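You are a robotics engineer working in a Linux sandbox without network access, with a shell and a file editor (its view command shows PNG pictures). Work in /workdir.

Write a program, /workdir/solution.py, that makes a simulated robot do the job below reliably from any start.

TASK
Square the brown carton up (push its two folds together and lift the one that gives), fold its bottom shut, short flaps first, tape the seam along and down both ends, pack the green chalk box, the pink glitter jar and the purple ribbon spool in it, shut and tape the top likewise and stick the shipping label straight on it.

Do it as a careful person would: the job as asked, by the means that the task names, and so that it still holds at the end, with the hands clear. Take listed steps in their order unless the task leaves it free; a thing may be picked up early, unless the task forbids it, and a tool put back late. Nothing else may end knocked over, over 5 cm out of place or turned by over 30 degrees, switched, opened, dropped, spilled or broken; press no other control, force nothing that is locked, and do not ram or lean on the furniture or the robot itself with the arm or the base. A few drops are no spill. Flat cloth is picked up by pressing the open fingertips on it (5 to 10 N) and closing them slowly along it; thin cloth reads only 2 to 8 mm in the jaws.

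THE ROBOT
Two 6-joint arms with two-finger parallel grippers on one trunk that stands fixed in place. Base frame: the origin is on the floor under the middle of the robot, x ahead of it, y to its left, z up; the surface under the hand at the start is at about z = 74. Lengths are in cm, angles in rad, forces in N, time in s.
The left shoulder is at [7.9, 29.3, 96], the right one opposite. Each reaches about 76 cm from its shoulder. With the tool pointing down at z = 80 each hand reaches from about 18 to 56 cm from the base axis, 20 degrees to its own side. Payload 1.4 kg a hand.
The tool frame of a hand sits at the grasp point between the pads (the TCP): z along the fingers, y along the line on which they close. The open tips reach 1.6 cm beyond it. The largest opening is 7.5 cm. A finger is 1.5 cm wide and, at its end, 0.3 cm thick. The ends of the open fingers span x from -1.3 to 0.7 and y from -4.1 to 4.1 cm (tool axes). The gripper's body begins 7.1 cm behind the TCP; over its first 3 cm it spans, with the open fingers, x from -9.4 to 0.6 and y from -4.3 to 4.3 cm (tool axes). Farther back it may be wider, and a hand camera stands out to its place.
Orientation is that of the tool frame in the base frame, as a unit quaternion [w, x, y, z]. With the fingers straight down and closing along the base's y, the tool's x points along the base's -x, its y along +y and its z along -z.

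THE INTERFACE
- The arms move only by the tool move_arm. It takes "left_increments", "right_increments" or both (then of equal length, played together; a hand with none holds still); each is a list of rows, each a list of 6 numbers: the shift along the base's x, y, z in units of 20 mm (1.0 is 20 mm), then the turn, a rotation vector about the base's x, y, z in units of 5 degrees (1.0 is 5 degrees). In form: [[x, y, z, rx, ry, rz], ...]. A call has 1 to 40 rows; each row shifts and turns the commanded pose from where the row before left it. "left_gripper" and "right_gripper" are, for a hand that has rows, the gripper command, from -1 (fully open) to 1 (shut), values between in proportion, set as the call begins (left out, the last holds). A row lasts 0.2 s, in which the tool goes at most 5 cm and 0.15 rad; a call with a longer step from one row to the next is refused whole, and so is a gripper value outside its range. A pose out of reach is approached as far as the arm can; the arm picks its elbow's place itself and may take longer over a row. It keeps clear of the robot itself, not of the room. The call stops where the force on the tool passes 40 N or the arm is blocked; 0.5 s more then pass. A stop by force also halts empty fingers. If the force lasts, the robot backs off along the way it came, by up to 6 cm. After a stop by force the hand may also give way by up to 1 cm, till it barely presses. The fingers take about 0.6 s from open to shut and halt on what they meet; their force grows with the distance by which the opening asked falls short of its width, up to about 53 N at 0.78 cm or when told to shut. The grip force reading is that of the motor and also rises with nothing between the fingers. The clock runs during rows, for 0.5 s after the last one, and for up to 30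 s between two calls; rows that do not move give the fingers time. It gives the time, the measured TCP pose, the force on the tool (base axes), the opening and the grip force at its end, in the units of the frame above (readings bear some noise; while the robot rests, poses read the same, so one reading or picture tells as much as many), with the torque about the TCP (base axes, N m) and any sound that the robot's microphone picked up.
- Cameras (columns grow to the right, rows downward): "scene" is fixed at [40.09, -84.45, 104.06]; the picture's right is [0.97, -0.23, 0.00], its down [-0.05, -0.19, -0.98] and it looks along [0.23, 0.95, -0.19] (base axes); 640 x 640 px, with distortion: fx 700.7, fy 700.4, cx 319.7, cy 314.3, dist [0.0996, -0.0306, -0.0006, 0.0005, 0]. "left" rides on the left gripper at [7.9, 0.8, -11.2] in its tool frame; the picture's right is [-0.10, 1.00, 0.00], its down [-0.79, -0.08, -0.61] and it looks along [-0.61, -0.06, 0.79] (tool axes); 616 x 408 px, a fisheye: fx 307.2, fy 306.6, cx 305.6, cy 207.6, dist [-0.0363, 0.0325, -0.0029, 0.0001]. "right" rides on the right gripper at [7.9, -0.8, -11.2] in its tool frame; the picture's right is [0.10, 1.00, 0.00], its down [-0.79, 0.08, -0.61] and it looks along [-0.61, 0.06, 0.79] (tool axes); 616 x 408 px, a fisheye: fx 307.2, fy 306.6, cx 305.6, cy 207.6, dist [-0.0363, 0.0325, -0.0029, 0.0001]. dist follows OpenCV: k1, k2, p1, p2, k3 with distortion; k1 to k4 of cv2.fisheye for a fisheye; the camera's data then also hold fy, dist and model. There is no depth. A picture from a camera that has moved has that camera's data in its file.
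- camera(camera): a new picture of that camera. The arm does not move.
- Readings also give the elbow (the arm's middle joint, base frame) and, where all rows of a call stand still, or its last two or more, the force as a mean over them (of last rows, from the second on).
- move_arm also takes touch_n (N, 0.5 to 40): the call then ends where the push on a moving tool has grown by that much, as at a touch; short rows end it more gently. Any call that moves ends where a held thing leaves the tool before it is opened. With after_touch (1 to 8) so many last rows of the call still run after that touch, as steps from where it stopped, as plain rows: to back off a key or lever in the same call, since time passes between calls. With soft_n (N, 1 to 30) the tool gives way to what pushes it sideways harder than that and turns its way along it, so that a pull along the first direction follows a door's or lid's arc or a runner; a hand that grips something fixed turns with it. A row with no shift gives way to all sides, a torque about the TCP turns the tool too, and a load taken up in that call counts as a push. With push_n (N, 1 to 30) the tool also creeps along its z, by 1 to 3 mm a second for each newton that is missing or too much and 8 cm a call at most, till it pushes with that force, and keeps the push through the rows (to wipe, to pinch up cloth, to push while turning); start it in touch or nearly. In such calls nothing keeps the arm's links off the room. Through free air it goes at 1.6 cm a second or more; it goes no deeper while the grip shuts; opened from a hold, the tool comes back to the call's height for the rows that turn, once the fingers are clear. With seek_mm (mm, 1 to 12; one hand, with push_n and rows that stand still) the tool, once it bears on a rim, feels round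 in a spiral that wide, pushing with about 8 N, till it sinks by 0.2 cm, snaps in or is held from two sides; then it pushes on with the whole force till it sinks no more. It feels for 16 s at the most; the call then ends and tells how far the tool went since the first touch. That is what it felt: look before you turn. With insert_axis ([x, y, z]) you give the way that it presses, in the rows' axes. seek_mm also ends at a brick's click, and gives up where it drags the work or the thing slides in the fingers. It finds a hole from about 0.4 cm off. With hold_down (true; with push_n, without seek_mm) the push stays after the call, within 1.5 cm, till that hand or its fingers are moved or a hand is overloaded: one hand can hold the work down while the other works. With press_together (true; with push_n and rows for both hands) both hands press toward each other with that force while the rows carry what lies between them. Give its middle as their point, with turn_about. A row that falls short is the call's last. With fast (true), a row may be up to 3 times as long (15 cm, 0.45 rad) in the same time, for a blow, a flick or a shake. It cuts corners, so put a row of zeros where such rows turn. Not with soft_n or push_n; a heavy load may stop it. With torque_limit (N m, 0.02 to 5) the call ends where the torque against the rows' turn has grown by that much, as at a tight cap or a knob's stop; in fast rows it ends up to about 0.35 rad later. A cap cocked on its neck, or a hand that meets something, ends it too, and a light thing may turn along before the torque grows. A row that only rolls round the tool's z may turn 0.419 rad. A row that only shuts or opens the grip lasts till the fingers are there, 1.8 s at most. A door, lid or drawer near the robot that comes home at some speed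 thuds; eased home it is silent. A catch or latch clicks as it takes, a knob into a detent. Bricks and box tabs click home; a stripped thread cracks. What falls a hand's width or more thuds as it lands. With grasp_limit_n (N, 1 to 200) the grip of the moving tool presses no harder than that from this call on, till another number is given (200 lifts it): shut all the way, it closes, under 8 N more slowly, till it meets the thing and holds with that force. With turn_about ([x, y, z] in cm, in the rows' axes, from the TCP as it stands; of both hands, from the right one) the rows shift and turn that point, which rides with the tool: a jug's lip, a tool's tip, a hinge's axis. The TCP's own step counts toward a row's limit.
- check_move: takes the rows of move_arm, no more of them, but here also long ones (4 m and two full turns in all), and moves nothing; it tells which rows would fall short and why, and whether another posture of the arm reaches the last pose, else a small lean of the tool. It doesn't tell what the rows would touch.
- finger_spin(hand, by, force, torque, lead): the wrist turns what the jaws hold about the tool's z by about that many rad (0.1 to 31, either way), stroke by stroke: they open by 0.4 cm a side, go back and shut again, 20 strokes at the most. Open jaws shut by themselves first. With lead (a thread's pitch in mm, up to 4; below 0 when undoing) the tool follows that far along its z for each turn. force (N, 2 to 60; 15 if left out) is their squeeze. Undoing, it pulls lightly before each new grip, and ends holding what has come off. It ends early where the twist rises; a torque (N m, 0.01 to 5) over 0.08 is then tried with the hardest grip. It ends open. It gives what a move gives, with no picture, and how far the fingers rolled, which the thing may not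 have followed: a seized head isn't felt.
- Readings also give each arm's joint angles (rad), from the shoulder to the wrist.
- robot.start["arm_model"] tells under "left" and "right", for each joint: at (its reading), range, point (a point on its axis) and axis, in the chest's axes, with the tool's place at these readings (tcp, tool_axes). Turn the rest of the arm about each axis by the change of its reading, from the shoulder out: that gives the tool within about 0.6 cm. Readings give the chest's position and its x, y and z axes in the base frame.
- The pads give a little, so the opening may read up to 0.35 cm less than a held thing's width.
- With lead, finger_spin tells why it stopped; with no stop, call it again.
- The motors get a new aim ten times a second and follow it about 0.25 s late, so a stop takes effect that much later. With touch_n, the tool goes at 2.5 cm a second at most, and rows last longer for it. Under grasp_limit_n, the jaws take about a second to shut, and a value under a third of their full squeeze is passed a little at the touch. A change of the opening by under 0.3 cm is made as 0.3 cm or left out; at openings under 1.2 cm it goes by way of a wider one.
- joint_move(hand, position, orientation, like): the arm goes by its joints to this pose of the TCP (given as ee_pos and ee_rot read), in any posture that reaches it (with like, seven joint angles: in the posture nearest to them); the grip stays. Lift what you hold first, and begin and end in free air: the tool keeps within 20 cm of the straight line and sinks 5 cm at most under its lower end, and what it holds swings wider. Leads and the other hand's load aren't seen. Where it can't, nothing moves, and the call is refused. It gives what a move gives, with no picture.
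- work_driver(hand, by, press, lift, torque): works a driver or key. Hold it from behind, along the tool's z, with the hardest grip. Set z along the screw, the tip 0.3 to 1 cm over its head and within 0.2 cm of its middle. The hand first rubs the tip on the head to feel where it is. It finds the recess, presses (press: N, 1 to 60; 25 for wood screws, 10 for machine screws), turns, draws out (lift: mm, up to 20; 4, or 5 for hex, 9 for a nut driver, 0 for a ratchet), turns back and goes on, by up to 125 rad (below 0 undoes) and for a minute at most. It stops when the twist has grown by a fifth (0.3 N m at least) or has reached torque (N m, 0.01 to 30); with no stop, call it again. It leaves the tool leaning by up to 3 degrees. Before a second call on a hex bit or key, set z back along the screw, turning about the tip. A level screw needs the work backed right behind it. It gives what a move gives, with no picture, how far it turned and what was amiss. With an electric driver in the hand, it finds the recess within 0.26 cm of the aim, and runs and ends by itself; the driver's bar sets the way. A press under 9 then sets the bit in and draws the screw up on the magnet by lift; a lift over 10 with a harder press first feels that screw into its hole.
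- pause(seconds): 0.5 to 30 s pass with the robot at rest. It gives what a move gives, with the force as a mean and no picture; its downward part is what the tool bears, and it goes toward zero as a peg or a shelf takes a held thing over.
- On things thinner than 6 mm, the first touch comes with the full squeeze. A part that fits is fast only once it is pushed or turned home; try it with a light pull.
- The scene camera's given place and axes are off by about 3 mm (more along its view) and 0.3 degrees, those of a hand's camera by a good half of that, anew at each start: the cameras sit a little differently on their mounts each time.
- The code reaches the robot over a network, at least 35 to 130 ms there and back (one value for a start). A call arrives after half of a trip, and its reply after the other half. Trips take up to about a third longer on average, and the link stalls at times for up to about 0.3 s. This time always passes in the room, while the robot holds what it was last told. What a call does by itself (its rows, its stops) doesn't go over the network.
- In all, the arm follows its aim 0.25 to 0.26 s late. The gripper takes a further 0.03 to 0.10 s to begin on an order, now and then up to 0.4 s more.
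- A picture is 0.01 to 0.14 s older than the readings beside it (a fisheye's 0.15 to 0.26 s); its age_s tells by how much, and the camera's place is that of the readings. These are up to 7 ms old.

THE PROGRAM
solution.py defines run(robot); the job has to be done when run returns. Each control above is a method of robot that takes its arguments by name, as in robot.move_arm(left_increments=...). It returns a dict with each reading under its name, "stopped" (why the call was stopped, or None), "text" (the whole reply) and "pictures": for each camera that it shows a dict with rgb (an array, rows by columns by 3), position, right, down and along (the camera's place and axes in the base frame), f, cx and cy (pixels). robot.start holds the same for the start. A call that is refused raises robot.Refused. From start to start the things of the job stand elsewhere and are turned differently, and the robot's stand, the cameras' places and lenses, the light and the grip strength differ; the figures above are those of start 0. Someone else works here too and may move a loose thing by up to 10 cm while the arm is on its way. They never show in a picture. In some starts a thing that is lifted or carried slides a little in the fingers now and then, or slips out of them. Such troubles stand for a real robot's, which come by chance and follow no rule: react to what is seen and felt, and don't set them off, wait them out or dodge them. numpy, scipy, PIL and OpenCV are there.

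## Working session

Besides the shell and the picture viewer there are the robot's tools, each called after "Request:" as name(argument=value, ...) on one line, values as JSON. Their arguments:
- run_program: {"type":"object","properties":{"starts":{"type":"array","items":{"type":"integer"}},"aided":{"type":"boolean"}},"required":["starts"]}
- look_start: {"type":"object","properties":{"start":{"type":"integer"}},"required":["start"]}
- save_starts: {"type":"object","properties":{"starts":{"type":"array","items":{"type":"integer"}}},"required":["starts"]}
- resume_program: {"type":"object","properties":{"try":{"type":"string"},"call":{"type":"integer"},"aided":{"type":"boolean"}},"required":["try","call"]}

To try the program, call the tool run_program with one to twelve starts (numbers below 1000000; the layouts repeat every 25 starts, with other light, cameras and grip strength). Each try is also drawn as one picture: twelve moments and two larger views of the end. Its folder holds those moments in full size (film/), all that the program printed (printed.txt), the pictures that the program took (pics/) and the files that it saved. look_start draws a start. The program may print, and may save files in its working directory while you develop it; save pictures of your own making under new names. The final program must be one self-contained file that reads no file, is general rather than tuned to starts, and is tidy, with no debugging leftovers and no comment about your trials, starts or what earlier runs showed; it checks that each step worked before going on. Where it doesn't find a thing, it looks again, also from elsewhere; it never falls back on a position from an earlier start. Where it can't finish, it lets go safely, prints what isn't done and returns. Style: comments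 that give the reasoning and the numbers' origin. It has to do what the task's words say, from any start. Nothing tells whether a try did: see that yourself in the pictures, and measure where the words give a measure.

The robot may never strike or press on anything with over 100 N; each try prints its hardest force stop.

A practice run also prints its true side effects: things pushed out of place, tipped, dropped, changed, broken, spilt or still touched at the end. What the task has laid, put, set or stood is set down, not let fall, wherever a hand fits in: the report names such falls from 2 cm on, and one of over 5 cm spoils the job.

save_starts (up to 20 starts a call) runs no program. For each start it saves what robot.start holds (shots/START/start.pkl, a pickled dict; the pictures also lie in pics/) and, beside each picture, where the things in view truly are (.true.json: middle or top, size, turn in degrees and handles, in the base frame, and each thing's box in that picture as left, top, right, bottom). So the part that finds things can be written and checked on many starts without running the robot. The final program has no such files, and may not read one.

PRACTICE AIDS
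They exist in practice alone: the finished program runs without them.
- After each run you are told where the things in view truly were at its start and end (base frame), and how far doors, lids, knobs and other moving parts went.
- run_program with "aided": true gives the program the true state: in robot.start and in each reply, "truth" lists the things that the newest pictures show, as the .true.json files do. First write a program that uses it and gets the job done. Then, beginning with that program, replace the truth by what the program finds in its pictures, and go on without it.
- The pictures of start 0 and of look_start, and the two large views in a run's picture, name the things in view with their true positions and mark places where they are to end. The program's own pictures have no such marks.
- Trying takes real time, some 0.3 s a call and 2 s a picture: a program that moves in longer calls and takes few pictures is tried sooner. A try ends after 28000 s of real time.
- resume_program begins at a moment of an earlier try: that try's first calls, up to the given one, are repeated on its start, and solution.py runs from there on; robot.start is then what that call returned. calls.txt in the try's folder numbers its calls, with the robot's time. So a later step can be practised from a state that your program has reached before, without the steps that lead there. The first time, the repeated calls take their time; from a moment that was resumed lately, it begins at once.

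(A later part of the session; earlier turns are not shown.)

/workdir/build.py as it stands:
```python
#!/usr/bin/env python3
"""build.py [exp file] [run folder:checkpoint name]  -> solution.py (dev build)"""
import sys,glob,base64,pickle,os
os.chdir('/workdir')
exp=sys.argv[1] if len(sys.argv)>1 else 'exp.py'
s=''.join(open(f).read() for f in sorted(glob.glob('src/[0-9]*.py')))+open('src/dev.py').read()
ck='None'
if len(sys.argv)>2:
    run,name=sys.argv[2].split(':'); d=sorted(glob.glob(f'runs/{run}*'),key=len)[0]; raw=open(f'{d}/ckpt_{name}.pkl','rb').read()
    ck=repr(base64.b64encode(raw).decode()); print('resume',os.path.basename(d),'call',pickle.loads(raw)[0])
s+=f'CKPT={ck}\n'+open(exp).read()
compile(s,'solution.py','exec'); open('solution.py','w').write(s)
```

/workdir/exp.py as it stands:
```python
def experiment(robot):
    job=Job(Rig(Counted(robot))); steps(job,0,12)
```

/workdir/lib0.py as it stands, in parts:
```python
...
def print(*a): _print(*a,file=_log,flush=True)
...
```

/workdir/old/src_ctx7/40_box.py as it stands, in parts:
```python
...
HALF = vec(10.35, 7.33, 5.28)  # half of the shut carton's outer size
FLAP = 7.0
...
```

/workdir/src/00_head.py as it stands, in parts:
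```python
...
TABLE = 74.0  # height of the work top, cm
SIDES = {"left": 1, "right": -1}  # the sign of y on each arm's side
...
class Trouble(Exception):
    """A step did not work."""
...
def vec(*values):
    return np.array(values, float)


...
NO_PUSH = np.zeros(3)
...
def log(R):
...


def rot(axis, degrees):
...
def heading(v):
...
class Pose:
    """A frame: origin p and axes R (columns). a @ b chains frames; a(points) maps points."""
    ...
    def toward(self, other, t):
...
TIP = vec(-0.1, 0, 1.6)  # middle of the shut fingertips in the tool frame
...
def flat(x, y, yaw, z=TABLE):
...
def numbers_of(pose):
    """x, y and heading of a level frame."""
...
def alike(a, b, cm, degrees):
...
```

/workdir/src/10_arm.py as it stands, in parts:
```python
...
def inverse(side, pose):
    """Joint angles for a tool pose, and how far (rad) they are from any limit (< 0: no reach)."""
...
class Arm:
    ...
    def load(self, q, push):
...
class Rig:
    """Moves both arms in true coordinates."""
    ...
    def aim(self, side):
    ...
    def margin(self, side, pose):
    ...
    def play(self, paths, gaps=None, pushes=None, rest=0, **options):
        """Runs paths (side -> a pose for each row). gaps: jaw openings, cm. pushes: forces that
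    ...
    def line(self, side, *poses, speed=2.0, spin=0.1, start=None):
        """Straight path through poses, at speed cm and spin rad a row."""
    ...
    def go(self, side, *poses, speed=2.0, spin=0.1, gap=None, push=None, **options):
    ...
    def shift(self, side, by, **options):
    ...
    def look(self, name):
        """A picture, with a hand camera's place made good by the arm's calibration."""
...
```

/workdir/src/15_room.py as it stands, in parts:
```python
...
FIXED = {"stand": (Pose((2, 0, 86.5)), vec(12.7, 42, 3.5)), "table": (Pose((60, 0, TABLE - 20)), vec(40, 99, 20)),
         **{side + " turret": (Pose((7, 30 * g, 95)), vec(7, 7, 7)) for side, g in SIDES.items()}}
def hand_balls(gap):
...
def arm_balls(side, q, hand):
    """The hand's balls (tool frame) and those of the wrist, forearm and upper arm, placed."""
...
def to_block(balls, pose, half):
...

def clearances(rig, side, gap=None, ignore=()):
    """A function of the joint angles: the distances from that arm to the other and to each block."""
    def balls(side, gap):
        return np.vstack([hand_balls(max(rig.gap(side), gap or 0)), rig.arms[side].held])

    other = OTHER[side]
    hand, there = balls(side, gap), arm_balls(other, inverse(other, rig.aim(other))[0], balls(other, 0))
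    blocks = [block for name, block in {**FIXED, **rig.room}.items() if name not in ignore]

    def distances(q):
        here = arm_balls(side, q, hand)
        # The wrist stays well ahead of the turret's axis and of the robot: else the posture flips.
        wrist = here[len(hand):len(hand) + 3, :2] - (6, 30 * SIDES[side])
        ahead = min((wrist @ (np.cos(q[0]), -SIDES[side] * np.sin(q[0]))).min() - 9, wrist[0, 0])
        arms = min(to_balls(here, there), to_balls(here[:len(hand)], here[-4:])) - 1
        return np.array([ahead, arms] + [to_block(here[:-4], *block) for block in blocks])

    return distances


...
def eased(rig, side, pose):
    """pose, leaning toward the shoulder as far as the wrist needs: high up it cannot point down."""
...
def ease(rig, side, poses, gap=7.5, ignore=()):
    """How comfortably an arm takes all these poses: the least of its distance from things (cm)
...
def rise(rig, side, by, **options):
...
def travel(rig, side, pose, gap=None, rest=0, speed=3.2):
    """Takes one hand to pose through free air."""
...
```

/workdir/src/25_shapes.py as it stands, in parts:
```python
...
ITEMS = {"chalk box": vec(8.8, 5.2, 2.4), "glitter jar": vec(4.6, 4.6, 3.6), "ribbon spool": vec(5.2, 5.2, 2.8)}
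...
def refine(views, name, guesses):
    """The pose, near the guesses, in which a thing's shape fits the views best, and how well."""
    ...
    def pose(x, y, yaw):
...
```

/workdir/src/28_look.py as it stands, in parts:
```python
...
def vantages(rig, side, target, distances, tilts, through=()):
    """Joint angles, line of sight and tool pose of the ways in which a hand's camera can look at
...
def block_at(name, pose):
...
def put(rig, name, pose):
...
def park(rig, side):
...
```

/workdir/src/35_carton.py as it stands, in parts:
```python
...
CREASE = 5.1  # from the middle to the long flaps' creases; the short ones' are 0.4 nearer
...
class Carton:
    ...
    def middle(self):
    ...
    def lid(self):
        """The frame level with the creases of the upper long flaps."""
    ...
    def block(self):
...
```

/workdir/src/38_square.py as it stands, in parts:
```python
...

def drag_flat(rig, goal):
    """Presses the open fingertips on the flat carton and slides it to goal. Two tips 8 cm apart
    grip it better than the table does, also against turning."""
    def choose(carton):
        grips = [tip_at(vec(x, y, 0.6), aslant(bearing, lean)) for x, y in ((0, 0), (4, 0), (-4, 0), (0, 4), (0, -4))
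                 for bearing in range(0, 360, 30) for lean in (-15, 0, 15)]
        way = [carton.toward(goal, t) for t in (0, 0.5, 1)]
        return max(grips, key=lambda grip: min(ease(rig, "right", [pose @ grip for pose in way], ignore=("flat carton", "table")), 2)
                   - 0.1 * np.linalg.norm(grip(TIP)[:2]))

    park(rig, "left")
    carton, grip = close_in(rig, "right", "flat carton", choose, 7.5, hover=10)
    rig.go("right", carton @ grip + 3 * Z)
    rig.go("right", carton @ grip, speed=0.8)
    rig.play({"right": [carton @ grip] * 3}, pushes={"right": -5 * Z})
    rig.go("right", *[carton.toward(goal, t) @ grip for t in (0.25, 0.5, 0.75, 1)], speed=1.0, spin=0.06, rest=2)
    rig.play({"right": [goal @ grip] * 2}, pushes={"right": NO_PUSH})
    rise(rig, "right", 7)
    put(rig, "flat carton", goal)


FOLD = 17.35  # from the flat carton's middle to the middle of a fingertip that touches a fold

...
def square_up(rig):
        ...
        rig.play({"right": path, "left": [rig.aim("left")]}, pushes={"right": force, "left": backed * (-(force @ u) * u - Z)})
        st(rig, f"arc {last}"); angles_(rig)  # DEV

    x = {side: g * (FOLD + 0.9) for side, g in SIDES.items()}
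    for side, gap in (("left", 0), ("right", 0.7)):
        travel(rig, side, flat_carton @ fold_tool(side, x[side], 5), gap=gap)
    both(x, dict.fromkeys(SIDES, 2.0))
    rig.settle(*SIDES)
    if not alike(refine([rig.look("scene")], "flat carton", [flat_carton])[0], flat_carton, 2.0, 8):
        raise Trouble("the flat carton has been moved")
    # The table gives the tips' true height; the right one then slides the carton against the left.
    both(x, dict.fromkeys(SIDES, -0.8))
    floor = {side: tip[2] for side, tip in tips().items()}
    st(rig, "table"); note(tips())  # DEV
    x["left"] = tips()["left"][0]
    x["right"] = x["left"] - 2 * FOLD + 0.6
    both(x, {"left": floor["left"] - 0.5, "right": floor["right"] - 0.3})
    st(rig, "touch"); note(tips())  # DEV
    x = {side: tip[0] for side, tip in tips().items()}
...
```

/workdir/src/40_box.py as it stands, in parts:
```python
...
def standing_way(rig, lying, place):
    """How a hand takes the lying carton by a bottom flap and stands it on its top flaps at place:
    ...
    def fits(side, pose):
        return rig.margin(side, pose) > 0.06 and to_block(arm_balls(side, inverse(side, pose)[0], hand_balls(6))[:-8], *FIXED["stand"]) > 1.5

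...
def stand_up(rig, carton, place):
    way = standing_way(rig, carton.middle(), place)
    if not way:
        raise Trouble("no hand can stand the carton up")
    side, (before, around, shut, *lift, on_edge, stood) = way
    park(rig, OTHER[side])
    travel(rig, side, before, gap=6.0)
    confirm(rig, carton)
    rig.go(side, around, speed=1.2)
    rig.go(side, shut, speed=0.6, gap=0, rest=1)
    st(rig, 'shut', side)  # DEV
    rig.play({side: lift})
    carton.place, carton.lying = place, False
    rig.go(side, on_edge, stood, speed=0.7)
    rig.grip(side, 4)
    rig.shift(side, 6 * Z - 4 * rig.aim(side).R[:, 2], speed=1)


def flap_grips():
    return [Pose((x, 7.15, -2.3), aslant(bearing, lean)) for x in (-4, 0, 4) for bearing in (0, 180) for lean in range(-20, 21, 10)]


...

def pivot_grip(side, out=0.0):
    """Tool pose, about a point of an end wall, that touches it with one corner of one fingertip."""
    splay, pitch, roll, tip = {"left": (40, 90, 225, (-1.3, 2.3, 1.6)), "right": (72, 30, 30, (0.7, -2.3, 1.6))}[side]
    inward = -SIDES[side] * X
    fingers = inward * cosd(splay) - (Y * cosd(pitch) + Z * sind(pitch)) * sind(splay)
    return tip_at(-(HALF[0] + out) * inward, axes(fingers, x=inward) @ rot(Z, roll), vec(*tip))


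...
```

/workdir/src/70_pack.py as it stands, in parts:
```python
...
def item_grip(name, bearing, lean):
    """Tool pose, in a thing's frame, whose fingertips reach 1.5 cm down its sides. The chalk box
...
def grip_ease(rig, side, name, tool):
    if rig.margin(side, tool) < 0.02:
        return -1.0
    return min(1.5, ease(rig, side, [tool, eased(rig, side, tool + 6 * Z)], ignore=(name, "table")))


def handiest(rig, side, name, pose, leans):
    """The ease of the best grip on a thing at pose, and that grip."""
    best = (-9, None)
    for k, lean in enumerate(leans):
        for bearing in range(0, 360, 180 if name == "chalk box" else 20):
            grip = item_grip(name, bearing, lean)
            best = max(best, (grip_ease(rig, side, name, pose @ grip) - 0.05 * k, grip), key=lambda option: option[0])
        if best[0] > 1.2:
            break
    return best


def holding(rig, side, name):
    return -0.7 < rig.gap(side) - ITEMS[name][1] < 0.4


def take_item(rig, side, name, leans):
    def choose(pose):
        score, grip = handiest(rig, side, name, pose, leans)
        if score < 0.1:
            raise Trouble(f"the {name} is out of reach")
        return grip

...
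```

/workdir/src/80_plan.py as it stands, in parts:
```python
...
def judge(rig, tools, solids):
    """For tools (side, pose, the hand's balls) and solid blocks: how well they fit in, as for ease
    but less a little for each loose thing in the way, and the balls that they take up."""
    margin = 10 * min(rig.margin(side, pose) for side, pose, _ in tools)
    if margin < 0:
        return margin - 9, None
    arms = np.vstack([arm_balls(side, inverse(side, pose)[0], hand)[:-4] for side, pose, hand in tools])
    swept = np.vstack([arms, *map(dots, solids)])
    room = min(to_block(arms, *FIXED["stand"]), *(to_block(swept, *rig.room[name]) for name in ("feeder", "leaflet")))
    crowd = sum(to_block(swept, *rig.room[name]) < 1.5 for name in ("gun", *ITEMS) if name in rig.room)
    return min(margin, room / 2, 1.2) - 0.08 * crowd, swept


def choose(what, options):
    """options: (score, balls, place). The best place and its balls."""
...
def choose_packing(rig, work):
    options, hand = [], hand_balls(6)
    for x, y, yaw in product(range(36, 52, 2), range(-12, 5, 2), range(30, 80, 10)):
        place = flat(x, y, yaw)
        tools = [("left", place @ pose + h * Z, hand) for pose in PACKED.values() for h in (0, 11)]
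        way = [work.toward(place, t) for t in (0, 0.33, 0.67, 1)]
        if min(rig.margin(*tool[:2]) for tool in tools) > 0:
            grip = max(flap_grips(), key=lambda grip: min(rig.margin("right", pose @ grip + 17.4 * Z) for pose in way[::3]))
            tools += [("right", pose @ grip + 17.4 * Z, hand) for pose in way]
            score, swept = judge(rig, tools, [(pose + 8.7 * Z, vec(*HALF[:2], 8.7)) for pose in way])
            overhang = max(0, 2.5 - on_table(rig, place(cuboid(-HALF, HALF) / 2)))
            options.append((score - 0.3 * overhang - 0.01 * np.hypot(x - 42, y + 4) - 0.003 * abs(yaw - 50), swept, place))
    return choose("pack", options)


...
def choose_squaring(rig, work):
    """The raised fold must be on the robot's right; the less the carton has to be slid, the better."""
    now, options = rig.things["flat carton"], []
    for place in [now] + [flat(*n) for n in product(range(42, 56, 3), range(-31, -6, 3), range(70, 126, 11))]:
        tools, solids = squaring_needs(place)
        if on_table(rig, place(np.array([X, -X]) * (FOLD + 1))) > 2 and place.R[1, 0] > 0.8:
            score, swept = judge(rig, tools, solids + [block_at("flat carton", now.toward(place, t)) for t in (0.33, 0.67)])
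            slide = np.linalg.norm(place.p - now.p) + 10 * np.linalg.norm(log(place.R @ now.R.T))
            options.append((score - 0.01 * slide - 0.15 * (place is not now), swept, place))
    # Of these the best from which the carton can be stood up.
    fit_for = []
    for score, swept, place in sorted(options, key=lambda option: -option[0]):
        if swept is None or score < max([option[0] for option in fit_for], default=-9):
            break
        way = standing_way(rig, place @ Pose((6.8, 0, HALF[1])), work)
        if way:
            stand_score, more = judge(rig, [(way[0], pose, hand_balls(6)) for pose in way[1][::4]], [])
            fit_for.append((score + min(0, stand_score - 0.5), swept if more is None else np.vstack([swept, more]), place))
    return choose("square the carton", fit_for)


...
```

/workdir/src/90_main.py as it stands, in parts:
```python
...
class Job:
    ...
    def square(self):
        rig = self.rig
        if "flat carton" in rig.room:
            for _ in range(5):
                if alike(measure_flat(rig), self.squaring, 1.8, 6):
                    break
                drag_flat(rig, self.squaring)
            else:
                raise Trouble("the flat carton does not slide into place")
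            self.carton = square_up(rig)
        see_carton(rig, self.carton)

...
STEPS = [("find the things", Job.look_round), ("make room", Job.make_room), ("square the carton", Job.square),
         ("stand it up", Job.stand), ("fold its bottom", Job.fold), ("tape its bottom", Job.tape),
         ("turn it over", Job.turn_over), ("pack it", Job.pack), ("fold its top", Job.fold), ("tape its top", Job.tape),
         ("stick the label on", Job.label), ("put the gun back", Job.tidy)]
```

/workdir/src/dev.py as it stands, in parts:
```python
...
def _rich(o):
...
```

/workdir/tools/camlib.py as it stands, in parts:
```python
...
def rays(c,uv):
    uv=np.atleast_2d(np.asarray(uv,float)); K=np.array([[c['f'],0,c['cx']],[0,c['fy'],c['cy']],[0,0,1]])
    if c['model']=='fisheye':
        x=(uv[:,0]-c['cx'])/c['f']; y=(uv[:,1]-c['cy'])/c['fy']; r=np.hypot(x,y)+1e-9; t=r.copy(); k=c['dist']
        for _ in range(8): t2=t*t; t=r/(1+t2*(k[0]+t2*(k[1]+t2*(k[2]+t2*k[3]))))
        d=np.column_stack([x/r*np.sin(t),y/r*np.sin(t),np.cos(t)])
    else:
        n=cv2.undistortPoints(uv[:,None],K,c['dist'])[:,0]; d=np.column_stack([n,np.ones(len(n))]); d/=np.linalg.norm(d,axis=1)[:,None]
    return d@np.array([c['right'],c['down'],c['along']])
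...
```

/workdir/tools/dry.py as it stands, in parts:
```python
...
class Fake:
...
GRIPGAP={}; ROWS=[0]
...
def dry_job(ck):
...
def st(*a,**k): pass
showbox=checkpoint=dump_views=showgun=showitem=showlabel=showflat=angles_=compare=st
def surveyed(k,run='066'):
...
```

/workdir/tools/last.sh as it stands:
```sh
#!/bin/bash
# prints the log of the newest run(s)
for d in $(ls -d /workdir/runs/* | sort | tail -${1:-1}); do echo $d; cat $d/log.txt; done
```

```bash
cd /workdir; tools/last.sh 2
```

```text
/workdir/runs/067_start16
===== 0 find the things
  sees flat carton [ 54.7 -21.9 -23.6] 0.8 3
calibration 20 0.55 [ 54.5 -20.8 155.6]
  sees leaflet [ 76.9 -22.2  -7.4] 0.66 20
  sees feeder [56.7 26.1 -7. ] 0.75 20
  sees gun [ 70.4 -53.3  18.5] 0.67 20
  sees chalk box [ 46.6   7.6 154.2] 0.7 20
  sees ribbon spool [59.6 -3.2  0. ] 0.74 20
  sees glitter jar [41.4 20.3  0. ] 0.53 20
offset [-1.  1.  0.]
CKPT 1 39 72.9
===== 1 make room
  place to fold and tape [ 49. -17. 135.] 1.07
  place to pack [38.  0. 70.] 0.45
  stand 32 84 right [105, -1]
  place to square the carton [ 42. -16.  92.] 0.73
  hover chalk box [0. 0. 1.] 0.76
#44 chalk box l tip 44.4 8.6 74.5 lag -0.2 0.0 -0.3 (0 0 0) F (2 -1 2) g 5.2
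    chalk box in box 19.3 0.6 27.8 tilt 0 in hand -2.5 0.3 1.1
  moves chalk box left [ 46.6   7.6 155.2] [38. 32. 80.] 3
  hover ribbon spool [0.  0.5 0. ] 0.58
#61 ribbon spool l tip 59.7 -3.2 74.6 lag -0.1 -0.2 -0.2 (0 0 0) F (-6 3 2) g 4.92
    ribbon spool in box 2.4 0.9 22.8 tilt 0 in hand -1.1 -0.1 1.5
  moves ribbon spool left [59.6 -2.7  0. ] [46. 30. 60.] 3
  place to lay the gun [ 62.  -56.9  24. ] 1.07
CKPT 2 70 155.9
===== 2 square the carton
  sees flat carton [ 54.4 -20.8 -24.2] 0.95 3
  #75 flat [ 54.5 -20.8 155.5] err [-0.  -0.1  0.2] 2
  hover flat carton [0.1 0.2 1.3] 0.98
  sees flat carton [ 44.4 -16.  140.7] 0.93 3
  #89 flat [ 44.6 -15.9 141.1] err [-0.3  0.3  0.8] 2
  hover flat carton [-0.4 -0.1  1.4] 0.96
  sees flat carton [ 41.9 -13.7 133.1] 0.91 3
  #103 flat [ 42.  -13.6 133.4] err [-0.3  0.2  0.5] 2
  hover flat carton [0.9 0.1 0.7] 0.95
  sees flat carton [ 41.9 -13.6 133.1] 0.92 3
  #117 flat [ 42.  -13.6 133.5] err [-0.2  0.3  0.9] 2
  hover flat carton [0.8 0.1 0.5] 0.95
  sees flat carton [ 42.  -13.6 133. ] 0.92 3
  #131 flat [ 42.  -13.6 133.5] err [-0.2  0.2  0.9] 2
  hover flat carton [-1.2  0.1  0.5] 0.94
TROUBLE the flat carton does not slide into place ['square:raise Trouble("the flat carton does not slide into']
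/workdir/runs/067_start8
===== 0 find the things
  sees flat carton [ 45.9 -21.6  94.4] 0.8 3
calibration 18 0.49 [ 47.7 -22.5  89.4]
  sees leaflet [ 76.8 -23.    0.6] 0.6 20
  sees feeder [60.  11.7 -0.1] 0.77 20
  sees gun [ 67.5 -58.8   8.2] 0.72 20
  sees chalk box [44.8 24.  85.5] 0.67 20
  sees ribbon spool [65.8  0.7  0. ] 0.79 20
  sees glitter jar [37.4 15.   0. ] 0.59 20
offset [ 0.7 -0.5  0. ]
CKPT 1 39 69.8
===== 1 make room
  place to fold and tape [ 47.5 -17.  135. ] 1.01
  place to pack [38. -4. 50.] 0.41
  stand 32 86 right [105, -1]
  place to square the carton [ 42. -25.  92.] 0.9
TROUBLE the ribbon spool is out of reach ['make_room:clear_item(rig, name, everything, 2)', 'clear_item:grip = take_item(rig, side, name, MOVING_LEANS)', 'take_item:item, grip = close_in(rig, side, name, choose, 7.5', 'close_in:grip = choose(before)', 'choose:raise Trouble(f"the {name} is out of reach")']
```

```bash
cd /workdir; cat > /tmp/t4.py <<'E'
exec(open('/workdir/tools/dry.py').read())
job=dry_job('067_start8:1'); rig=job.rig; name='ribbon spool'; pose=rig.things[name]
for side in SIDES:
  for lean in (5,20,28,35,42,48,55):
    out=[]
    for b in range(0,360,10):
        tool=pose@item_grip(name,b,lean); m=rig.margin(side,tool)
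        if m>0:
            d=clearances(rig,side,7.5,(name,'table'))(inverse(side,tool)[0]); names=['ahead','arm']+[n for n in {**FIXED,**rig.room} if n not in(name,'table')]
            out.append((round(grip_ease(rig,side,name,tool),2),b,round(m,2),names[d.argmin()],round(d.min(),1)))
    print(side,lean,[tuple(float(x) if isinstance(x,np.floating) else x for x in o) for o in sorted(out)[::-1][:4]])
E
python3 /tmp/t4.py
```

```text
left 5 []
left 20 []
left 28 []
left 35 []
left 42 [(-1.0, 160, 0.01, 'feeder', -2.5), (-1.0, 150, 0.01, 'feeder', -2.8)]
left 48 [(-1.52, 180, 0.07, 'feeder', -1.5), (-2.19, 170, 0.17, 'feeder', -2.2), (-2.69, 160, 0.22, 'feeder', -2.7), (-3.01, 150, 0.22, 'feeder', -3.0)]
left 55 [(-0.9, 190, 0.11, 'feeder', -0.9), (-1.52, 180, 0.76, 'feeder', -1.5), (-2.26, 170, 0.81, 'feeder', -2.3), (-2.84, 160, 0.83, 'feeder', -2.8)]
right 5 []
right 20 []
right 28 []
right 35 []
right 42 [(0.09, 210, 0.05, 'feeder', 0.1), (-0.57, 200, 0.04, 'feeder', -0.6), (-1.0, 220, 0.01, 'feeder', 0.7)]
right 48 [(0.19, 230, 0.12, 'flat carton', 0.2), (0.19, 220, 0.21, 'flat carton', 0.2), (0.19, 210, 0.78, 'flat carton', 0.2), (-0.37, 200, 0.78, 'feeder', -0.4)]
right 55 [(-0.9, 190, 0.82, 'feeder', -0.9), (-1.18, 200, 0.84, 'flat carton', -1.2), (-1.52, 180, 0.76, 'feeder', -1.5), (-1.81, 240, 0.17, 'flat carton', -1.8)]
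```

```bash
cd /workdir; python3 - <<'E'
s=open('src/38_square.py').read()
a=s.index('def drag_flat'); b=s.index('FOLD = 17.35')
s=s[:a]+'''def confirm_flat(rig):
    carton = rig.things["flat carton"]
    if not alike(refine([rig.look("scene")], "flat carton", [carton])[0], carton, 2.5, 8):
        raise Trouble("the flat carton has been moved")


def sliding_way(now, goal):
    """The flat carton is first shifted, then turned on the spot."""
    shifted = Pose(goal.p, now.R)
    return [a.toward(b, t) for a, b in ((now, shifted), (shifted, goal)) for t in (0.25, 0.5, 0.75, 1)]


def drag_flat(rig, goal):
    """Presses fingertips on the flat carton, where they grip better than the table does, and slides
    it toward goal. One hand shifts it; it takes two, far apart, to turn it, by 40 degrees at a time."""
    now = rig.things["flat carton"]
    if np.linalg.norm(goal.p - now.p) > 4:
        goal, spots = Pose(goal.p, now.R), [{"right": vec(x, y, 0.6)} for x, y in ((0, 0), (7, 0), (-7, 0), (0, 6), (0, -6))]
    else:
        goal = Pose(goal.p, rot(Z, np.clip(heading(now.R.T @ goal.R[:, 0]), -40, 40)) @ now.R)
        spots = [{side: vec(g * x, g * y, 0.6) for side, g in SIDES.items()}
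                 for x, y in product((-14, -8, 8, 14), (-9, 0, 9)) if (now.R @ (x, y, 0))[1] > 7]
    way = [now.toward(goal, t) for t in np.linspace(0, 1, 5)]

    def best_grip(side, spot):
        grips = [(min(1.2, ease(rig, side, [pose @ grip for pose in way[::2]], 0, ("flat carton", "table"))) - abs(lean) / 100, grip)
                 for lean in (0, 15, 30, 45) for grip in (tip_at(spot, aslant(bearing, lean)) for bearing in range(0, 360, 30))]
        return max(grips, key=lambda option: option[0])

    def merit(grips):
        lever = np.linalg.norm(grips["right"][1](TIP)[:2])
        return min(score for score, _ in grips.values()) + lever * (0.06 if len(grips) > 1 else -0.02)

    for side in SIDES:
        park(rig, side)
    grips = max(({side: best_grip(side, spot) for side, spot in option.items()} for option in spots), key=merit)
    grips = {side: grip for side, (_, grip) in grips.items()}

    def move(poses, up=0.0, speed=1.0, **options):
        paths = {side: rig.line(side, *[pose @ grip + up * Z for pose in poses], speed=speed, spin=0.06) for side, grip in grips.items()}
        count = max(map(len, paths.values()))
        rig.play({side: [path[k * len(path) // count] for k in range(count)] for side, path in paths.items()}, **options)

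    for side, grip in grips.items():
        travel(rig, side, eased(rig, side, now @ grip + 4 * Z), gap=0)
    confirm_flat(rig)
    move([now], speed=0.7)
    move([now] * 3, pushes=dict.fromkeys(grips, -4.5 * Z))
    put(rig, "flat carton", goal)
    move(way[1:], rest=2)
    move([goal] * 2, pushes=dict.fromkeys(grips, NO_PUSH))
    move([goal], 4)


'''+s[b:]
s=s.replace('''    if not alike(refine([rig.look("scene")], "flat carton", [flat_carton])[0], flat_carton, 2.0, 8):
        raise Trouble("the flat carton has been moved")
''','''    confirm_flat(rig)
''')
open('src/38_square.py','w').write(s)

s=open('src/70_pack.py').read()
a=s.index('def handiest'); b=s.index('def holding')
s=s[:a]+'''def handiest(rig, side, name, pose, leans):
    """The ease of the best grip on a thing at pose, and that grip; of equals, the earlier lean."""
    best = (-9, None)
    for lean in leans:
        grips = [item_grip(name, bearing, lean) for bearing in range(0, 360, 180 if name == "chalk box" else 15)]
        option = max(((grip_ease(rig, side, name, pose @ grip), grip) for grip in grips), key=lambda option: option[0])
        if option[0] > best[0] + 0.1:
            best = option
        if best[0] > 1.0:
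            break
    return best


'''+s[b:]
s=s.replace("if score < 0.1:","if score < 0:")
open('src/70_pack.py','w').write(s)

s=open('src/40_box.py').read()
a=s.index('def flap_grips'); b=s.index('def pivot_grip')
s=s[:a]+'''def flap_grips(height):
    """Pinches, in the standing carton's frame, of the near long flap whose crease is at that height."""
    return [Pose((x, 7.15, height + FLAP - 2.3), aslant(bearing, lean)) for lean in (0, 10, -10, 20, -20) for x in (0, -4, 4) for bearing in (0, 180)]


def carry_carton(rig, carton, goal):
    """Pinches the near long flap of the open carton and takes the carton toward goal, as far as the
    wrist can turn, with its far edge just trailing on the table."""
    park(rig, "left")
    for part in (1, 0.6, 0.35):
        way = [carton.place.toward(goal, t) for t in np.linspace(0, part, 16)]
        score, grip = max(((min(0.8, ease(rig, "right", [pose @ grip for pose in way[::5]], 5, ["carton"])), grip)
                           for grip in flap_grips(carton.lid().p[2] - TABLE)), key=lambda option: option[0])
        if score > 0.3:
            break
    travel(rig, "right", eased(rig, "right", way[0] @ grip + 6 * Z), gap=5.0)
    confirm(rig, carton)
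    rig.go("right", way[0] @ grip, speed=1.2)
    rig.grip("right", 0)
    carton.place = way[-1]
    rig.play({"right": [pose @ grip + 0.8 * Z for pose in way] + [way[-1] @ grip]})
    rig.grip("right", 4.0)
    rise(rig, "right", 6)


'''+s[b:]
open('src/40_box.py','w').write(s)

s=open('src/80_plan.py').read()
s=s.replace('''            grip = max(flap_grips(), key=lambda grip: min(rig.margin("right", pose @ grip + 17.4 * Z) for pose in way[::3]))
            tools += [("right", pose @ grip + 17.4 * Z, hand) for pose in way]
''','''            tools += [("right", max((pose @ grip for grip in flap_grips(HALF[2] + CREASE)[::5]), key=lambda tool: rig.margin("right", tool)), hand)
                      for pose in way[1::2]]
''')
s=s.replace('''    for place in [now] + [flat(*n) for n in product(range(42, 56, 3), range(-31, -6, 3), range(70, 126, 11))]:''','''    for place in [now] + [flat(*n) for n in product(range(42, 56, 3), range(-31, -6, 3), (numbers_of(now)[2], *range(70, 126, 11)))]:''')
s=s.replace('''[block_at("flat carton", now.toward(place, t)) for t in (0.33, 0.67)])''','''[block_at("flat carton", pose) for pose in sliding_way(now, place)[1:-1]])''')
s=s.replace('''            slide = np.linalg.norm(place.p - now.p) + 10 * np.linalg.norm(log(place.R @ now.R.T))
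            options.append((score - 0.01 * slide - 0.15 * (place is not now), swept, place))''','''            shift, turn = np.linalg.norm(place.p - now.p), np.linalg.norm(log(place.R @ now.R.T))
            options.append((score - 0.01 * shift - 0.1 * turn - 0.1 * (shift > 1) - 0.1 * (turn > 0.01), swept, place))''')
open('src/80_plan.py','w').write(s)
s=open('src/90_main.py').read()
s=s.replace("for _ in range(5):\n                if alike(measure_flat","for _ in range(8):\n                if alike(measure_flat")
open('src/90_main.py','w').write(s)
E
cat > /tmp/t2.py <<'E'
exec(open('/workdir/tools/dry.py').read())
import time,traceback
def close_in(rig, side, name, choose, gap, hover=6.0):
    before=rig.things[name]; grip=choose(before)
    travel(rig, side, eased(rig, side, before @ grip + hover * Z), gap=gap, rest=2)
    GRIPGAP[side]=ITEMS[name][1] if name in ITEMS else 2.2 if name=='gun' else 0
    return before,grip
def find(rig,name,side): return rig.things[name]
def measure_flat(rig): return rig.things['flat carton']
def confirm_flat(*a): pass
confirm=confirm_flat
def see_carton(rig,carton,sides=SIDES):
    rig.room['carton']=carton.block()
    for s in sides:
        V=vantages(rig,s,carton.middle().p,(37,45),(35,55),['carton'])
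        if not V: print('   no vantage',s); continue
        travel(rig,s,min(V,key=lambda o:np.abs(o[0]-rig.arms[s].read).sum())[2])
    return []
Rig.look=lambda self,name: None
_lag=Rig.lag
DRY_IGNORE|={'gun','flat carton','carton',*ITEMS}
last=int(os.environ.get('LAST',3))
for k in sys.argv[1:]:
    t=time.time(); print('==',k); ROWS[0]=0; GRIPGAP.clear()
    if ':' in k: job=dry_job(k); rig=job.rig; first=int(k.split(':')[1])
    else: rig=_rich(pickle.load(open(f'/tmp/stock_{k}.pkl','rb'))); rig.robot=Fake(); job=Job(rig); job.gun_home=rig.things['gun']; first=1
    try:
        for i in range(first,last):
            if last>3: print('--',STEPS[i][0],ROWS[0])
            STEPS[i][1](job)
    except Trouble as e: print('TROUBLE',e,[f.name for f in traceback.extract_tb(e.__traceback__)])
    print('time %.0f'%(time.time()-t),'rows',ROWS[0])
E
cp /tmp/t2.py tools/dryrun.py
(LAST=12 python3 tools/dryrun.py 067_start8:1 > /tmp/o1 2>&1 &  python3 tools/dryrun.py 1 067_start16:1 24 > /tmp/o2 2>&1; wait); cat /tmp/o1 /tmp/o2 | cut -c1-150| grep -v "^{\|^#"
```

```text
== 067_start8:1
-- make room 0
  place to fold and tape [ 47.5 -17.  135. ] 1.01
  place to pack [38. -4. 40.] 1.01
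  stand 32 86 right [105, -1]
  place to square the carton [ 42.  -25.   89.4] 0.96
  dry#1 take_item:58  r m=0.83 feeder=0.3
  dry#2 take_item:60  r m=0.78 feeder=0.3
  dry#3 take_item:61  r m=0.78 feeder=0.3
  moves ribbon spool right [65.8  0.7  0. ] [36. 32. 40.] 3
  moves ribbon spool right [36. 32. 40.] [46. 12. 40.] 3
  moves ribbon spool right [46. 12. 40.] [ 36.  26. 100.] 3
  moves ribbon spool right [ 36.  26. 100.] [46. 12. 60.] 3
TROUBLE found no place for the ribbon spool ['<module>', 'make_room', 'clear_item']
time 36 rows 239
== 1
  place to fold and tape [ 49. -17. 135.] 0.99
  place to pack [40.  0. 60.] 0.9
  stand 23 86 right [105, -1]
  place to square the carton [ 45. -31.  81.] 0.51
  moves glitter jar left [44.6  5.3  0. ] [38. 32. 40.] 3
  moves chalk box left [38.4 -4.2 10.7] [46. 28. 80.] 3
  moves ribbon spool left [57.4  1.6  0. ] [48. 38.  0.] 3
  place to lay the gun [ 59.  -62.9  24. ] 1.08
  place to lay the gun aside [ 58.2 -75.1   0. ] 0.76
time 26 rows 820
== 067_start16:1
  place to fold and tape [ 49. -17. 135.] 1.07
  place to pack [40. -2. 60.] 0.98
  stand 32 84 right [105, -1]
  place to square the carton [ 42. -16.  92.] 0.68
  moves chalk box left [ 46.6   7.6 154.2] [38. 32. 80.] 3
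  moves ribbon spool left [59.6 -3.2  0. ] [46. 30.  0.] 3
  place to lay the gun [ 62.  -56.9  24. ] 1.07
time 21 rows 537
== 24
  place to fold and tape [ 46. -20. 131.] 0.7
  place to pack [38. -6. 40.] 0.89
  stand 29 88 right [105, -1]
  place to square the carton [ 42. -31.  81.] 0.81
  moves chalk box left [ 38.    1.  -20.7] [ 42.  24. -80.] 3
  moves glitter jar left [ 53.1 -16.4   0. ] [34.  8.  0.] 3
  place to lay the gun [ 49.5 -51.3  60. ] 1.03
time 19 rows 439
```

```bash
cd /workdir; python3 - <<'E'
s=open('src/15_room.py').read()
s=s.replace('''    blocks = [block for name, block in {**FIXED, **rig.room}.items() if name not in ignore]
''','''    blocks = [block for name, block in {**FIXED, **rig.room}.items() if name not in ignore]
    if "other arm" in ignore:
        there = there[-1:]
''')
open('src/15_room.py','w').write(s)
s=open('src/70_pack.py').read()
s=s.replace('ignore=(name, "table")','ignore=(name, "table", "other arm")')
open('src/70_pack.py','w').write(s)
E
sed -i 's/^showbox=/note0=note\ndef note(*a):\n    if not (a and (isinstance(a[0],dict) or str(a[0]).startswith("#"))): note0(*a)\ntrue_box=lambda rig: Pose()\nshowbox=/' tools/dry.py
LAST=12 python3 tools/dryrun.py 067_start8:1 2>&1 | cut -c1-150
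```

```text
== 067_start8:1
-- make room 0
  place to fold and tape [ 47.5 -17.  135. ] 1.01
  place to pack [38. -4. 40.] 1.01
  stand 32 86 right [105, -1]
  place to square the carton [ 42.  -25.   89.4] 0.96
  dry#1 take_item:58  r m=0.83 feeder=0.3
  dry#2 take_item:60  r m=0.78 feeder=0.3
  dry#3 take_item:61  r m=0.78 feeder=0.3
  moves ribbon spool right [65.8  0.7  0. ] [36. 32. 40.] 3
  place to lay the gun [ 65.  -59.9  24. ] 1.11
  place to lay the gun aside [ 59. -66.  12.] 1.06
-- square the carton 171
-- stand it up 359
  stand 32 86 right [105, -1]
  dry#48 stand_up:51  r m=0.25 right turret=-0.7
  dry#49 stand_up:53  r m=0.53 right turret=0.3
  dry#54 stand_up:60  r m=-0.31 
  dry#56 see_carton:17  r m=-0.26 
-- fold its bottom 478
  dry#65 fold_short:34  l m=0.22 arm=-0.5 r m=0.70 arm=0.3
  dry#66 fold_short:45  r m=0.64 arm=-0.4
-- tape its bottom 752
  dry#99 hold_shut:90  l m=0.00 
-- turn it over 1211
-- pack it 1412
  dry#169 carry_carton:83  r m=-0.00 
-- fold its top 1904
  dry#217 carry_carton:83  r m=-0.00 
  dry#230 fold_short:34  l m=0.78 arm=-0.4 r m=0.94 arm=0.3
  dry#231 fold_short:45  r m=0.89 arm=-0.3
-- tape its top 2254
  dry#285 roll:88  r m=0.56 arm=-0.0
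  dry#286 roll:88  r m=0.36 arm=-0.6
  dry#296 roll:88  r m=0.30 arm=0.2
  dry#297 roll:88  r m=0.36 arm=0.2
  dry#298 roll:88  r m=0.36 arm=0.4
-- stick the label on 2712
  dry#310 take_label:23  l m=0.49 feeder=-1.2
  dry#311 take_label:24  l m=0.55 feeder=-1.2
  dry#312 take_label:26  l m=0.50 feeder=-0.8
  dry#313 stick_label:48  l m=0.56 feeder=-0.1
-- put the gun back 2968
time 39 rows 3053
```

```bash
cd /workdir; python3 - <<'E'
s=open('src/40_box.py').read()
s=s.replace('''to_block(arm_balls(side, inverse(side, pose)[0], hand_balls(6))[:-8], *FIXED["stand"]) > 1.5''','''from_trunk(arm_balls(side, inverse(side, pose)[0], hand_balls(6))[:-8]) > 1.0''')
s=s.replace('''    rig.shift(side, 6 * Z - 4 * rig.aim(side).R[:, 2], speed=1)
''','''    rig.shift(side, -2 * stood.R[:, 2], speed=1)
    rise(rig, side, 5, speed=1.2)
''')
open('src/40_box.py','w').write(s)
s=open('src/15_room.py').read()
s=s.replace('''def clearances(''','''def from_trunk(balls):
    return min(to_block(balls, *block) for name, block in FIXED.items() if name != "table")


def clearances(''')
open('src/15_room.py','w').write(s)
s=open('src/80_plan.py').read()
s=s.replace('''to_block(arms, *FIXED["stand"])''','''from_trunk(arms)''')
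open('src/80_plan.py','w').write(s)
E
cat > /tmp/t5.py <<'E'
exec(open('/workdir/tools/dry.py').read())
job=dry_job('067_start8:1'); rig=job.rig; work=flat(47,-15,131)
for n in [(42,-25,90),(42,-16,92),(45,-31,81),(48,-19,81),(42,-19,103),(46,-13,90),(48,-16,110),(50,-20,120)]:
    print(n,end=''); w=standing_way(rig,flat(*n)@Pose((6.8,0,HALF[1])),work)
    if not w: print()
E
python3 /tmp/t5.py
```

```text
(42, -25, 90)  stand 44 82 right [105, -1]
(42, -16, 92)  stand 29 82 right [105, -1]
(45, -31, 81)  stand 23 82 right [105, -1]
(48, -19, 81)  stand 20 82 right [105, -1]
(42, -19, 103)  stand 44 82 right [105, -1]
(46, -13, 90)  stand 26 82 right [105, -1]
(48, -16, 110)  stand 29 82 right [105, -1]
(50, -20, 120)  stand 44 78 right [85, -1]
```

```bash
cd /workdir; ./build.py
```

```text
(no output)
```

Request:
run_program(starts=[16,8,13], aided=true)

```text
start 16: the program ran to its end; ended at 229 s after 105 calls; force stops 0; side effects: none; picture: runs/068_start16/film.png
truly, at the start (base frame, cm): brown carton middle [49.1, -18.8, 74.2], turned -25.0 degrees; green chalk box middle [47.6, 6.9, 75.2], turned 154.0 degrees; brown carton inside top [47.2, -22.9, 81.3], turned -25.0 degrees; pink glitter jar middle [42.6, 19.6, 75.8], turned 144.0 degrees; purple ribbon spool middle [60.7, -4.2, 75.4], turned 5.0 degrees; shipping label middle [57.7, 25.9, 81.5], turned -99.0 degrees; brown carton left bottom flap middle [42.9, -25.0, 74.8], turned to 0.0 degrees (shut 90.0, open 0.0); brown carton left wall middle [46.4, -17.5, 74.8], turned to 2.0 degrees (shut 90.0, open 0.0); brown carton front bottom flap middle [45.5, -26.6, 74.2], turned to 0.0 degrees (shut 90.0, open 0.0); brown carton left top flap middle [49.9, -10.1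, 74.8], turned to 0.0 degrees (shut 90.0, open 0.0); brown carton front top flap middle [52.8, -11.0, 74.2], turned to 0.0 degrees (shut 90.0, open 0.0); brown carton back bottom flap middle [58.1, -32.6, 75.1], turned to 0.0 degrees (shut 90.0, open 0.0); brown carton back wall middle [61.8, -24.8, 75.1], turned to 178.0 degrees (shut 90.0, open 0.0); label feeder middle [60.9, 25.3, 77.7], turned -99.0 degrees; brown carton back top flap middle [65.5, -16.9, 75.1], turned to 0.0 degrees (shut 90.0, open 0.0)
truly, at the end (base frame, cm): brown carton middle [40.0, -10.6, 74.2], turned -62.0 degrees; green chalk box middle [39.7, 31.3, 75.2], turned 178.0 degrees; brown carton inside top [36.1, -12.7, 81.3], turned -62.0 degrees; pink glitter jar middle [42.6, 19.6, 75.8], turned 144.0 degrees; purple ribbon spool middle [50.4, 36.8, 75.4], turned 4.0 degrees; shipping label middle [57.7, 25.9, 81.5], turned -99.0 degrees; brown carton left wall middle [38.6, -7.9, 74.8], turned to 2.0 degrees (shut 90.0, open 0.0); brown carton left top flap middle [45.9, -4.1, 74.8], turned to 0.4 degrees (shut 90.0, open 0.0); brown carton left bottom flap middle [31.3, -11.8, 74.8], turned to 0.0 degrees (shut 90.0, open 0.0); brown carton front top flap middle [47.7, -6.5, 74.2], turned to -0.0 degrees (shut 90.0, open 0.0); brown carton front bottom flap middle [32.4, -14.6, 74.2], turned to 0.1 degrees (shut 90.0, open 0.0); brown carton back wall middle [46.6, -22.9, 75.1], turned to 178.0 degrees (shut 90.0, open 0.0); brown carton back bottom flap middle [38.9, -27.0, 75.0], turned to 0.5 degrees (shut 90.0, open 0.0); brown carton back top flap middle [54.2, -18.9, 75.1], turned to 0.0 degrees (shut 90.0, open 0.0); blue tape gun middle [55.4, -53.8, 76.9], turned 21.0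 degrees; label feeder middle [60.9, 25.3, 77.7], turned -99.0 degrees
truly, parts that move: brown carton left bottom flap turns from 90 (shut) to 0 (open) degrees: 0 at the start, 0 to 0 on the way, 0 at the end; brown carton left wall turns from 90 (shut) to 0 (open) degrees: 2 at the start, 2 to 2 on the way, 2 at the end; brown carton front bottom flap turns from 90 (shut) to 0 (open) degrees: 0 at the start, 0 to 0.1 on the way, 0.1 at the end; brown carton left top flap turns from 90 (shut) to 0 (open) degrees: 0 at the start, 0 to 0.4 on the way, 0.4 at the end; brown carton front top flap turns from 90 (shut) to 0 (open) degrees: 0 at the start, 0 to 0 on the way, -0 at the end; brown carton back bottom flap turns from 90 (shut) to 0 (open) degrees: 0 at the start, 0 to 0.6 on the way, 0.5 at the end; brown carton back wall turns from 90 (shut) to 0 (open) degrees: 178 at the start, 178 to 178 on the way, 178 at the end; brown carton back top flap turns from 90 (shut) to 0 (open) degrees: 0 at the start, 0 to 0 on the way, 0 at the end

start 8: the program ran to its end; ended at 849 s after 411 calls; force stops 0; side effects: prize carton left top is still touched; prize carton right top is still touched; picture: runs/068_start8/film.png
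truly, at the start (base frame, cm): brown carton middle [47.0, -15.0, 74.2], turned -90.0 degrees; green chalk box middle [43.2, 24.5, 75.2], turned 86.0 degrees; brown carton inside top [42.5, -15.0, 81.3], turned -90.0 degrees; pink glitter jar middle [36.2, 15.4, 75.8], turned -156.0 degrees; purple ribbon spool middle [64.9, 1.5, 75.4], turned -24.0 degrees; shipping label middle [58.8, 12.5, 81.5], turned -90.0 degrees; brown carton left bottom flap middle [38.8, -12.0, 74.8], turned to 0.0 degrees (shut 90.0, open 0.0); brown carton front bottom flap middle [38.4, -15.0, 74.2], turned to 0.0 degrees (shut 90.0, open 0.0); brown carton left wall middle [47.0, -12.0, 74.8], turned to 2.0 degrees (shut 90.0, open 0.0); brown carton back bottom flap middle [38.4, -29.0, 75.1], turned to 0.0 degrees (shut 90.0, open 0.0); brown carton back wall middle [47.0, -29.0, 75.1], turned to 178.0 degrees (shut 90.0, open 0.0); brown carton left top flap middle [55.2, -12.0, 74.8], turned to 0.0 degrees (shut 90.0, open 0.0); label feeder middle [62.1, 12.5, 77.7], turned -90.0 degrees; brown carton front top flap middle [55.6, -15.0, 74.2], turned to 0.0 degrees (shut 90.0, open 0.0); brown carton back top flap middle [55.6, -29.0, 75.1], turned to 0.0 degrees (shut 90.0, open 0.0)
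truly, at the end (base frame, cm): brown carton middle [50.9, -13.6, 79.2], turned -45.0 degrees; green chalk box middle [49.9, -21.2, 75.9], turned 135.0 degrees; pink glitter jar middle [45.6, -15.9, 76.4], turned 110.0 degrees; shipping label middle [58.8, 12.5, 81.5], turned -90.0 degrees; brown carton left top flap middle [41.1, -13.7, 82.1], turned to 120.3 degrees (shut 90.0, open 0.0); brown carton right top flap middle [52.1, -25.1, 80.6], turned to 156.5 degrees (shut 90.0, open 0.0); brown carton right wall middle [53.2, -26.1, 79.2], turned to 87.5 degrees (shut 90.0, open 0.0); brown carton left wall middle [38.9, -11.6, 79.2], turned to 87.5 degrees (shut 90.0, open 0.0); brown carton right bottom flap middle [50.6, -23.6, 74.5], turned to 89.7 degrees (shut 90.0, open 0.0); brown carton left bottom flap middle [41.5, -14.0, 74.5], turned to 89.7 degrees (shut 90.0, open 0.0); brown carton back wall middle [41.1, -24.0, 79.2], turned to 92.5 degrees (shut 90.0, open 0.0); brown carton back bottom flap middle [43.6, -21.5, 74.2], turned to 90.0 degrees (shut 90.0, open 0.0); brown carton back top flap middle [41.1, -24.0, 87.9], turned to 0.2 degrees (shut 90.0, open 0.0); brown carton front top flap middle [51.0, -13.5, 87.9], turned to -1.2 degrees (shut 90.0, open 0.0); brown carton front bottom flap middle [48.4, -16.1, 74.2], turned to 90.0 degrees (shut 90.0, open 0.0); leaflet middle [84.4, -22.0, 87.3], turned -90.0 degrees
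truly, parts that move: brown carton left bottom flap turns from 90 (shut) to 0 (open) degrees: 0 at the start, 0 to 153.1 on the way, 89.7 at the end; brown carton front bottom flap turns from 90 (shut) to 0 (open) degrees: 0 at the start, 0 to 90.4 on the way, 90 at the end; brown carton left wall turns from 90 (shut) to 0 (open) degrees: 2 at the start, 2 to 133.1 on the way, 87.5 at the end; brown carton back bottom flap turns from 90 (shut) to 0 (open) degrees: 0 at the start, -22 to 90.6 on the way, 90 at the end; brown carton back wall turns from 90 (shut) to 0 (open) degrees: 178 at the start, 46.9 to 178 on the way, 92.5 at the end; brown carton left top flap turns from 90 (shut) to 0 (open) degrees: 0 at the start, 0 to 131.8 on the way, 120.3 at the end; brown carton front top flap turns from 90 (shut) to 0 (open) degrees: 0 at the start, -2.9 to 4.1 on the way, -1.2 at the end; brown carton back top flap turns from 90 (shut) to 0 (open) degrees: 0 at the start, -1 to 1.2 on the way, 0.2 at the end

start 13: the program ran to its end; ended at 472 s after 215 calls; force stops 0; side effects: prize carton back bottom is still touched; prize tape gun is still touched; picture: runs/068_start13/film.png
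truly, at the start (base frame, cm): brown carton middle [49.2, -5.8, 74.2], turned -96.0 degrees; green chalk box middle [39.5, 16.3, 75.2], turned -33.0 degrees; brown carton inside top [44.7, -5.3, 81.3], turned -96.0 degrees; pink glitter jar middle [52.9, 12.9, 75.8], turned 92.0 degrees; purple ribbon spool middle [38.4, 30.0, 75.4], turned -95.0 degrees; shipping label middle [56.2, 27.0, 81.5], turned -70.0 degrees; brown carton front bottom flap middle [40.6, -4.9, 74.2], turned to 0.0 degrees (shut 90.0, open 0.0); brown carton left bottom flap middle [41.3, -1.9, 74.8], turned to 0.0 degrees (shut 90.0, open 0.0); brown carton back bottom flap middle [39.2, -18.8, 75.1], turned to 0.0 degrees (shut 90.0, open 0.0); brown carton right bottom flap middle [39.2, -21.8, 74.4], turned to -0.0 degrees (shut 90.0, open 0.0); brown carton left wall middle [49.5, -2.8, 74.8], turned to 2.0 degrees (shut 90.0, open 0.0); brown carton back wall middle [47.7, -19.7, 75.1], turned to 178.0 degrees (shut 90.0, open 0.0); label feeder middle [59.3, 28.1, 77.7], turned -70.0 degrees; brown carton left top flap middle [57.7, -3.6, 74.8], turned to 0.0 degrees (shut 90.0, open 0.0); brown carton front top flap middle [57.8, -6.7, 74.2], turned to 0.0 degrees (shut 90.0, open 0.0); brown carton back top flap middle [56.3, -20.6, 75.1], turned to 0.0 degrees (shut 90.0, open 0.0)
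truly, at the end (base frame, cm): brown carton middle [42.9, -20.8, 86.1], turned -50.0 degrees; green chalk box middle [39.5, 16.3, 75.2], turned -33.0 degrees; pink glitter jar middle [52.9, 12.9, 75.8], turned 92.0 degrees; purple ribbon spool middle [38.4, 30.0, 75.4], turned -95.0 degrees; shipping label middle [56.2, 27.0, 81.5], turned -70.0 degrees; brown carton back bottom flap middle [51.4, -14.1, 91.2], turned to 89.9 degrees (shut 90.0, open 0.0); blue tape gun middle [37.1, -3.8, 105.4], turned -53.0 degrees; brown carton back wall middle [54.1, -11.8, 86.1], turned to 91.7 degrees (shut 90.0, open 0.0); brown carton left bottom flap middle [44.1, -11.3, 90.7], turned to 92.0 degrees (shut 90.0, open 0.0); brown carton front bottom flap middle [45.6, -18.5, 91.2], turned to 90.4 degrees (shut 90.0, open 0.0); brown carton left wall middle [41.9, -8.5, 86.1], turned to 88.3 degrees (shut 90.0, open 0.0); brown carton right bottom flap middle [52.8, -21.3, 90.6], turned to 93.9 degrees (shut 90.0, open 0.0); brown carton back top flap middle [54.0, -11.9, 77.5], turned to 1.3 degrees (shut 90.0, open 0.0); brown carton right wall middle [55.1, -24.1, 86.1], turned to 88.3 degrees (shut 90.0, open 0.0); brown carton left top flap middle [41.9, -8.5, 77.9], turned to 0.0 degrees (shut 90.0, open 0.0); brown carton front top flap middle [42.9, -20.8, 77.5], turned to 0.1 degrees (shut 90.0, open 0.0)
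truly, parts that move: brown carton front bottom flap turns from 90 (shut) to 0 (open) degrees: 0 at the start, 0 to 90.4 on the way, 90.4 at the end; brown carton left bottom flap turns from 90 (shut) to 0 (open) degrees: 0 at the start, 0 to 153 on the way, 92 at the end; brown carton back bottom flap turns from 90 (shut) to 0 (open) degrees: 0 at the start, -11.8 to 89.9 on the way, 89.9 at the end; brown carton right bottom flap turns from 90 (shut) to 0 (open) degrees: -0 at the start, -0 to 156.2 on the way, 93.9 at the end; brown carton left wall turns from 90 (shut) to 0 (open) degrees: 2 at the start, 2 to 135 on the way, 88.3 at the end; brown carton back wall turns from 90 (shut) to 0 (open) degrees: 178 at the start, 45 to 178 on the way, 91.7 at the end; brown carton left top flap turns from 90 (shut) to 0 (open) degrees: 0 at the start, 0 to 0 on the way, 0 at the end; brown carton front top flap turns from 90 (shut) to 0 (open) degrees: 0 at the start, 0 to 1.2 on the way, 0.1 at the end
```

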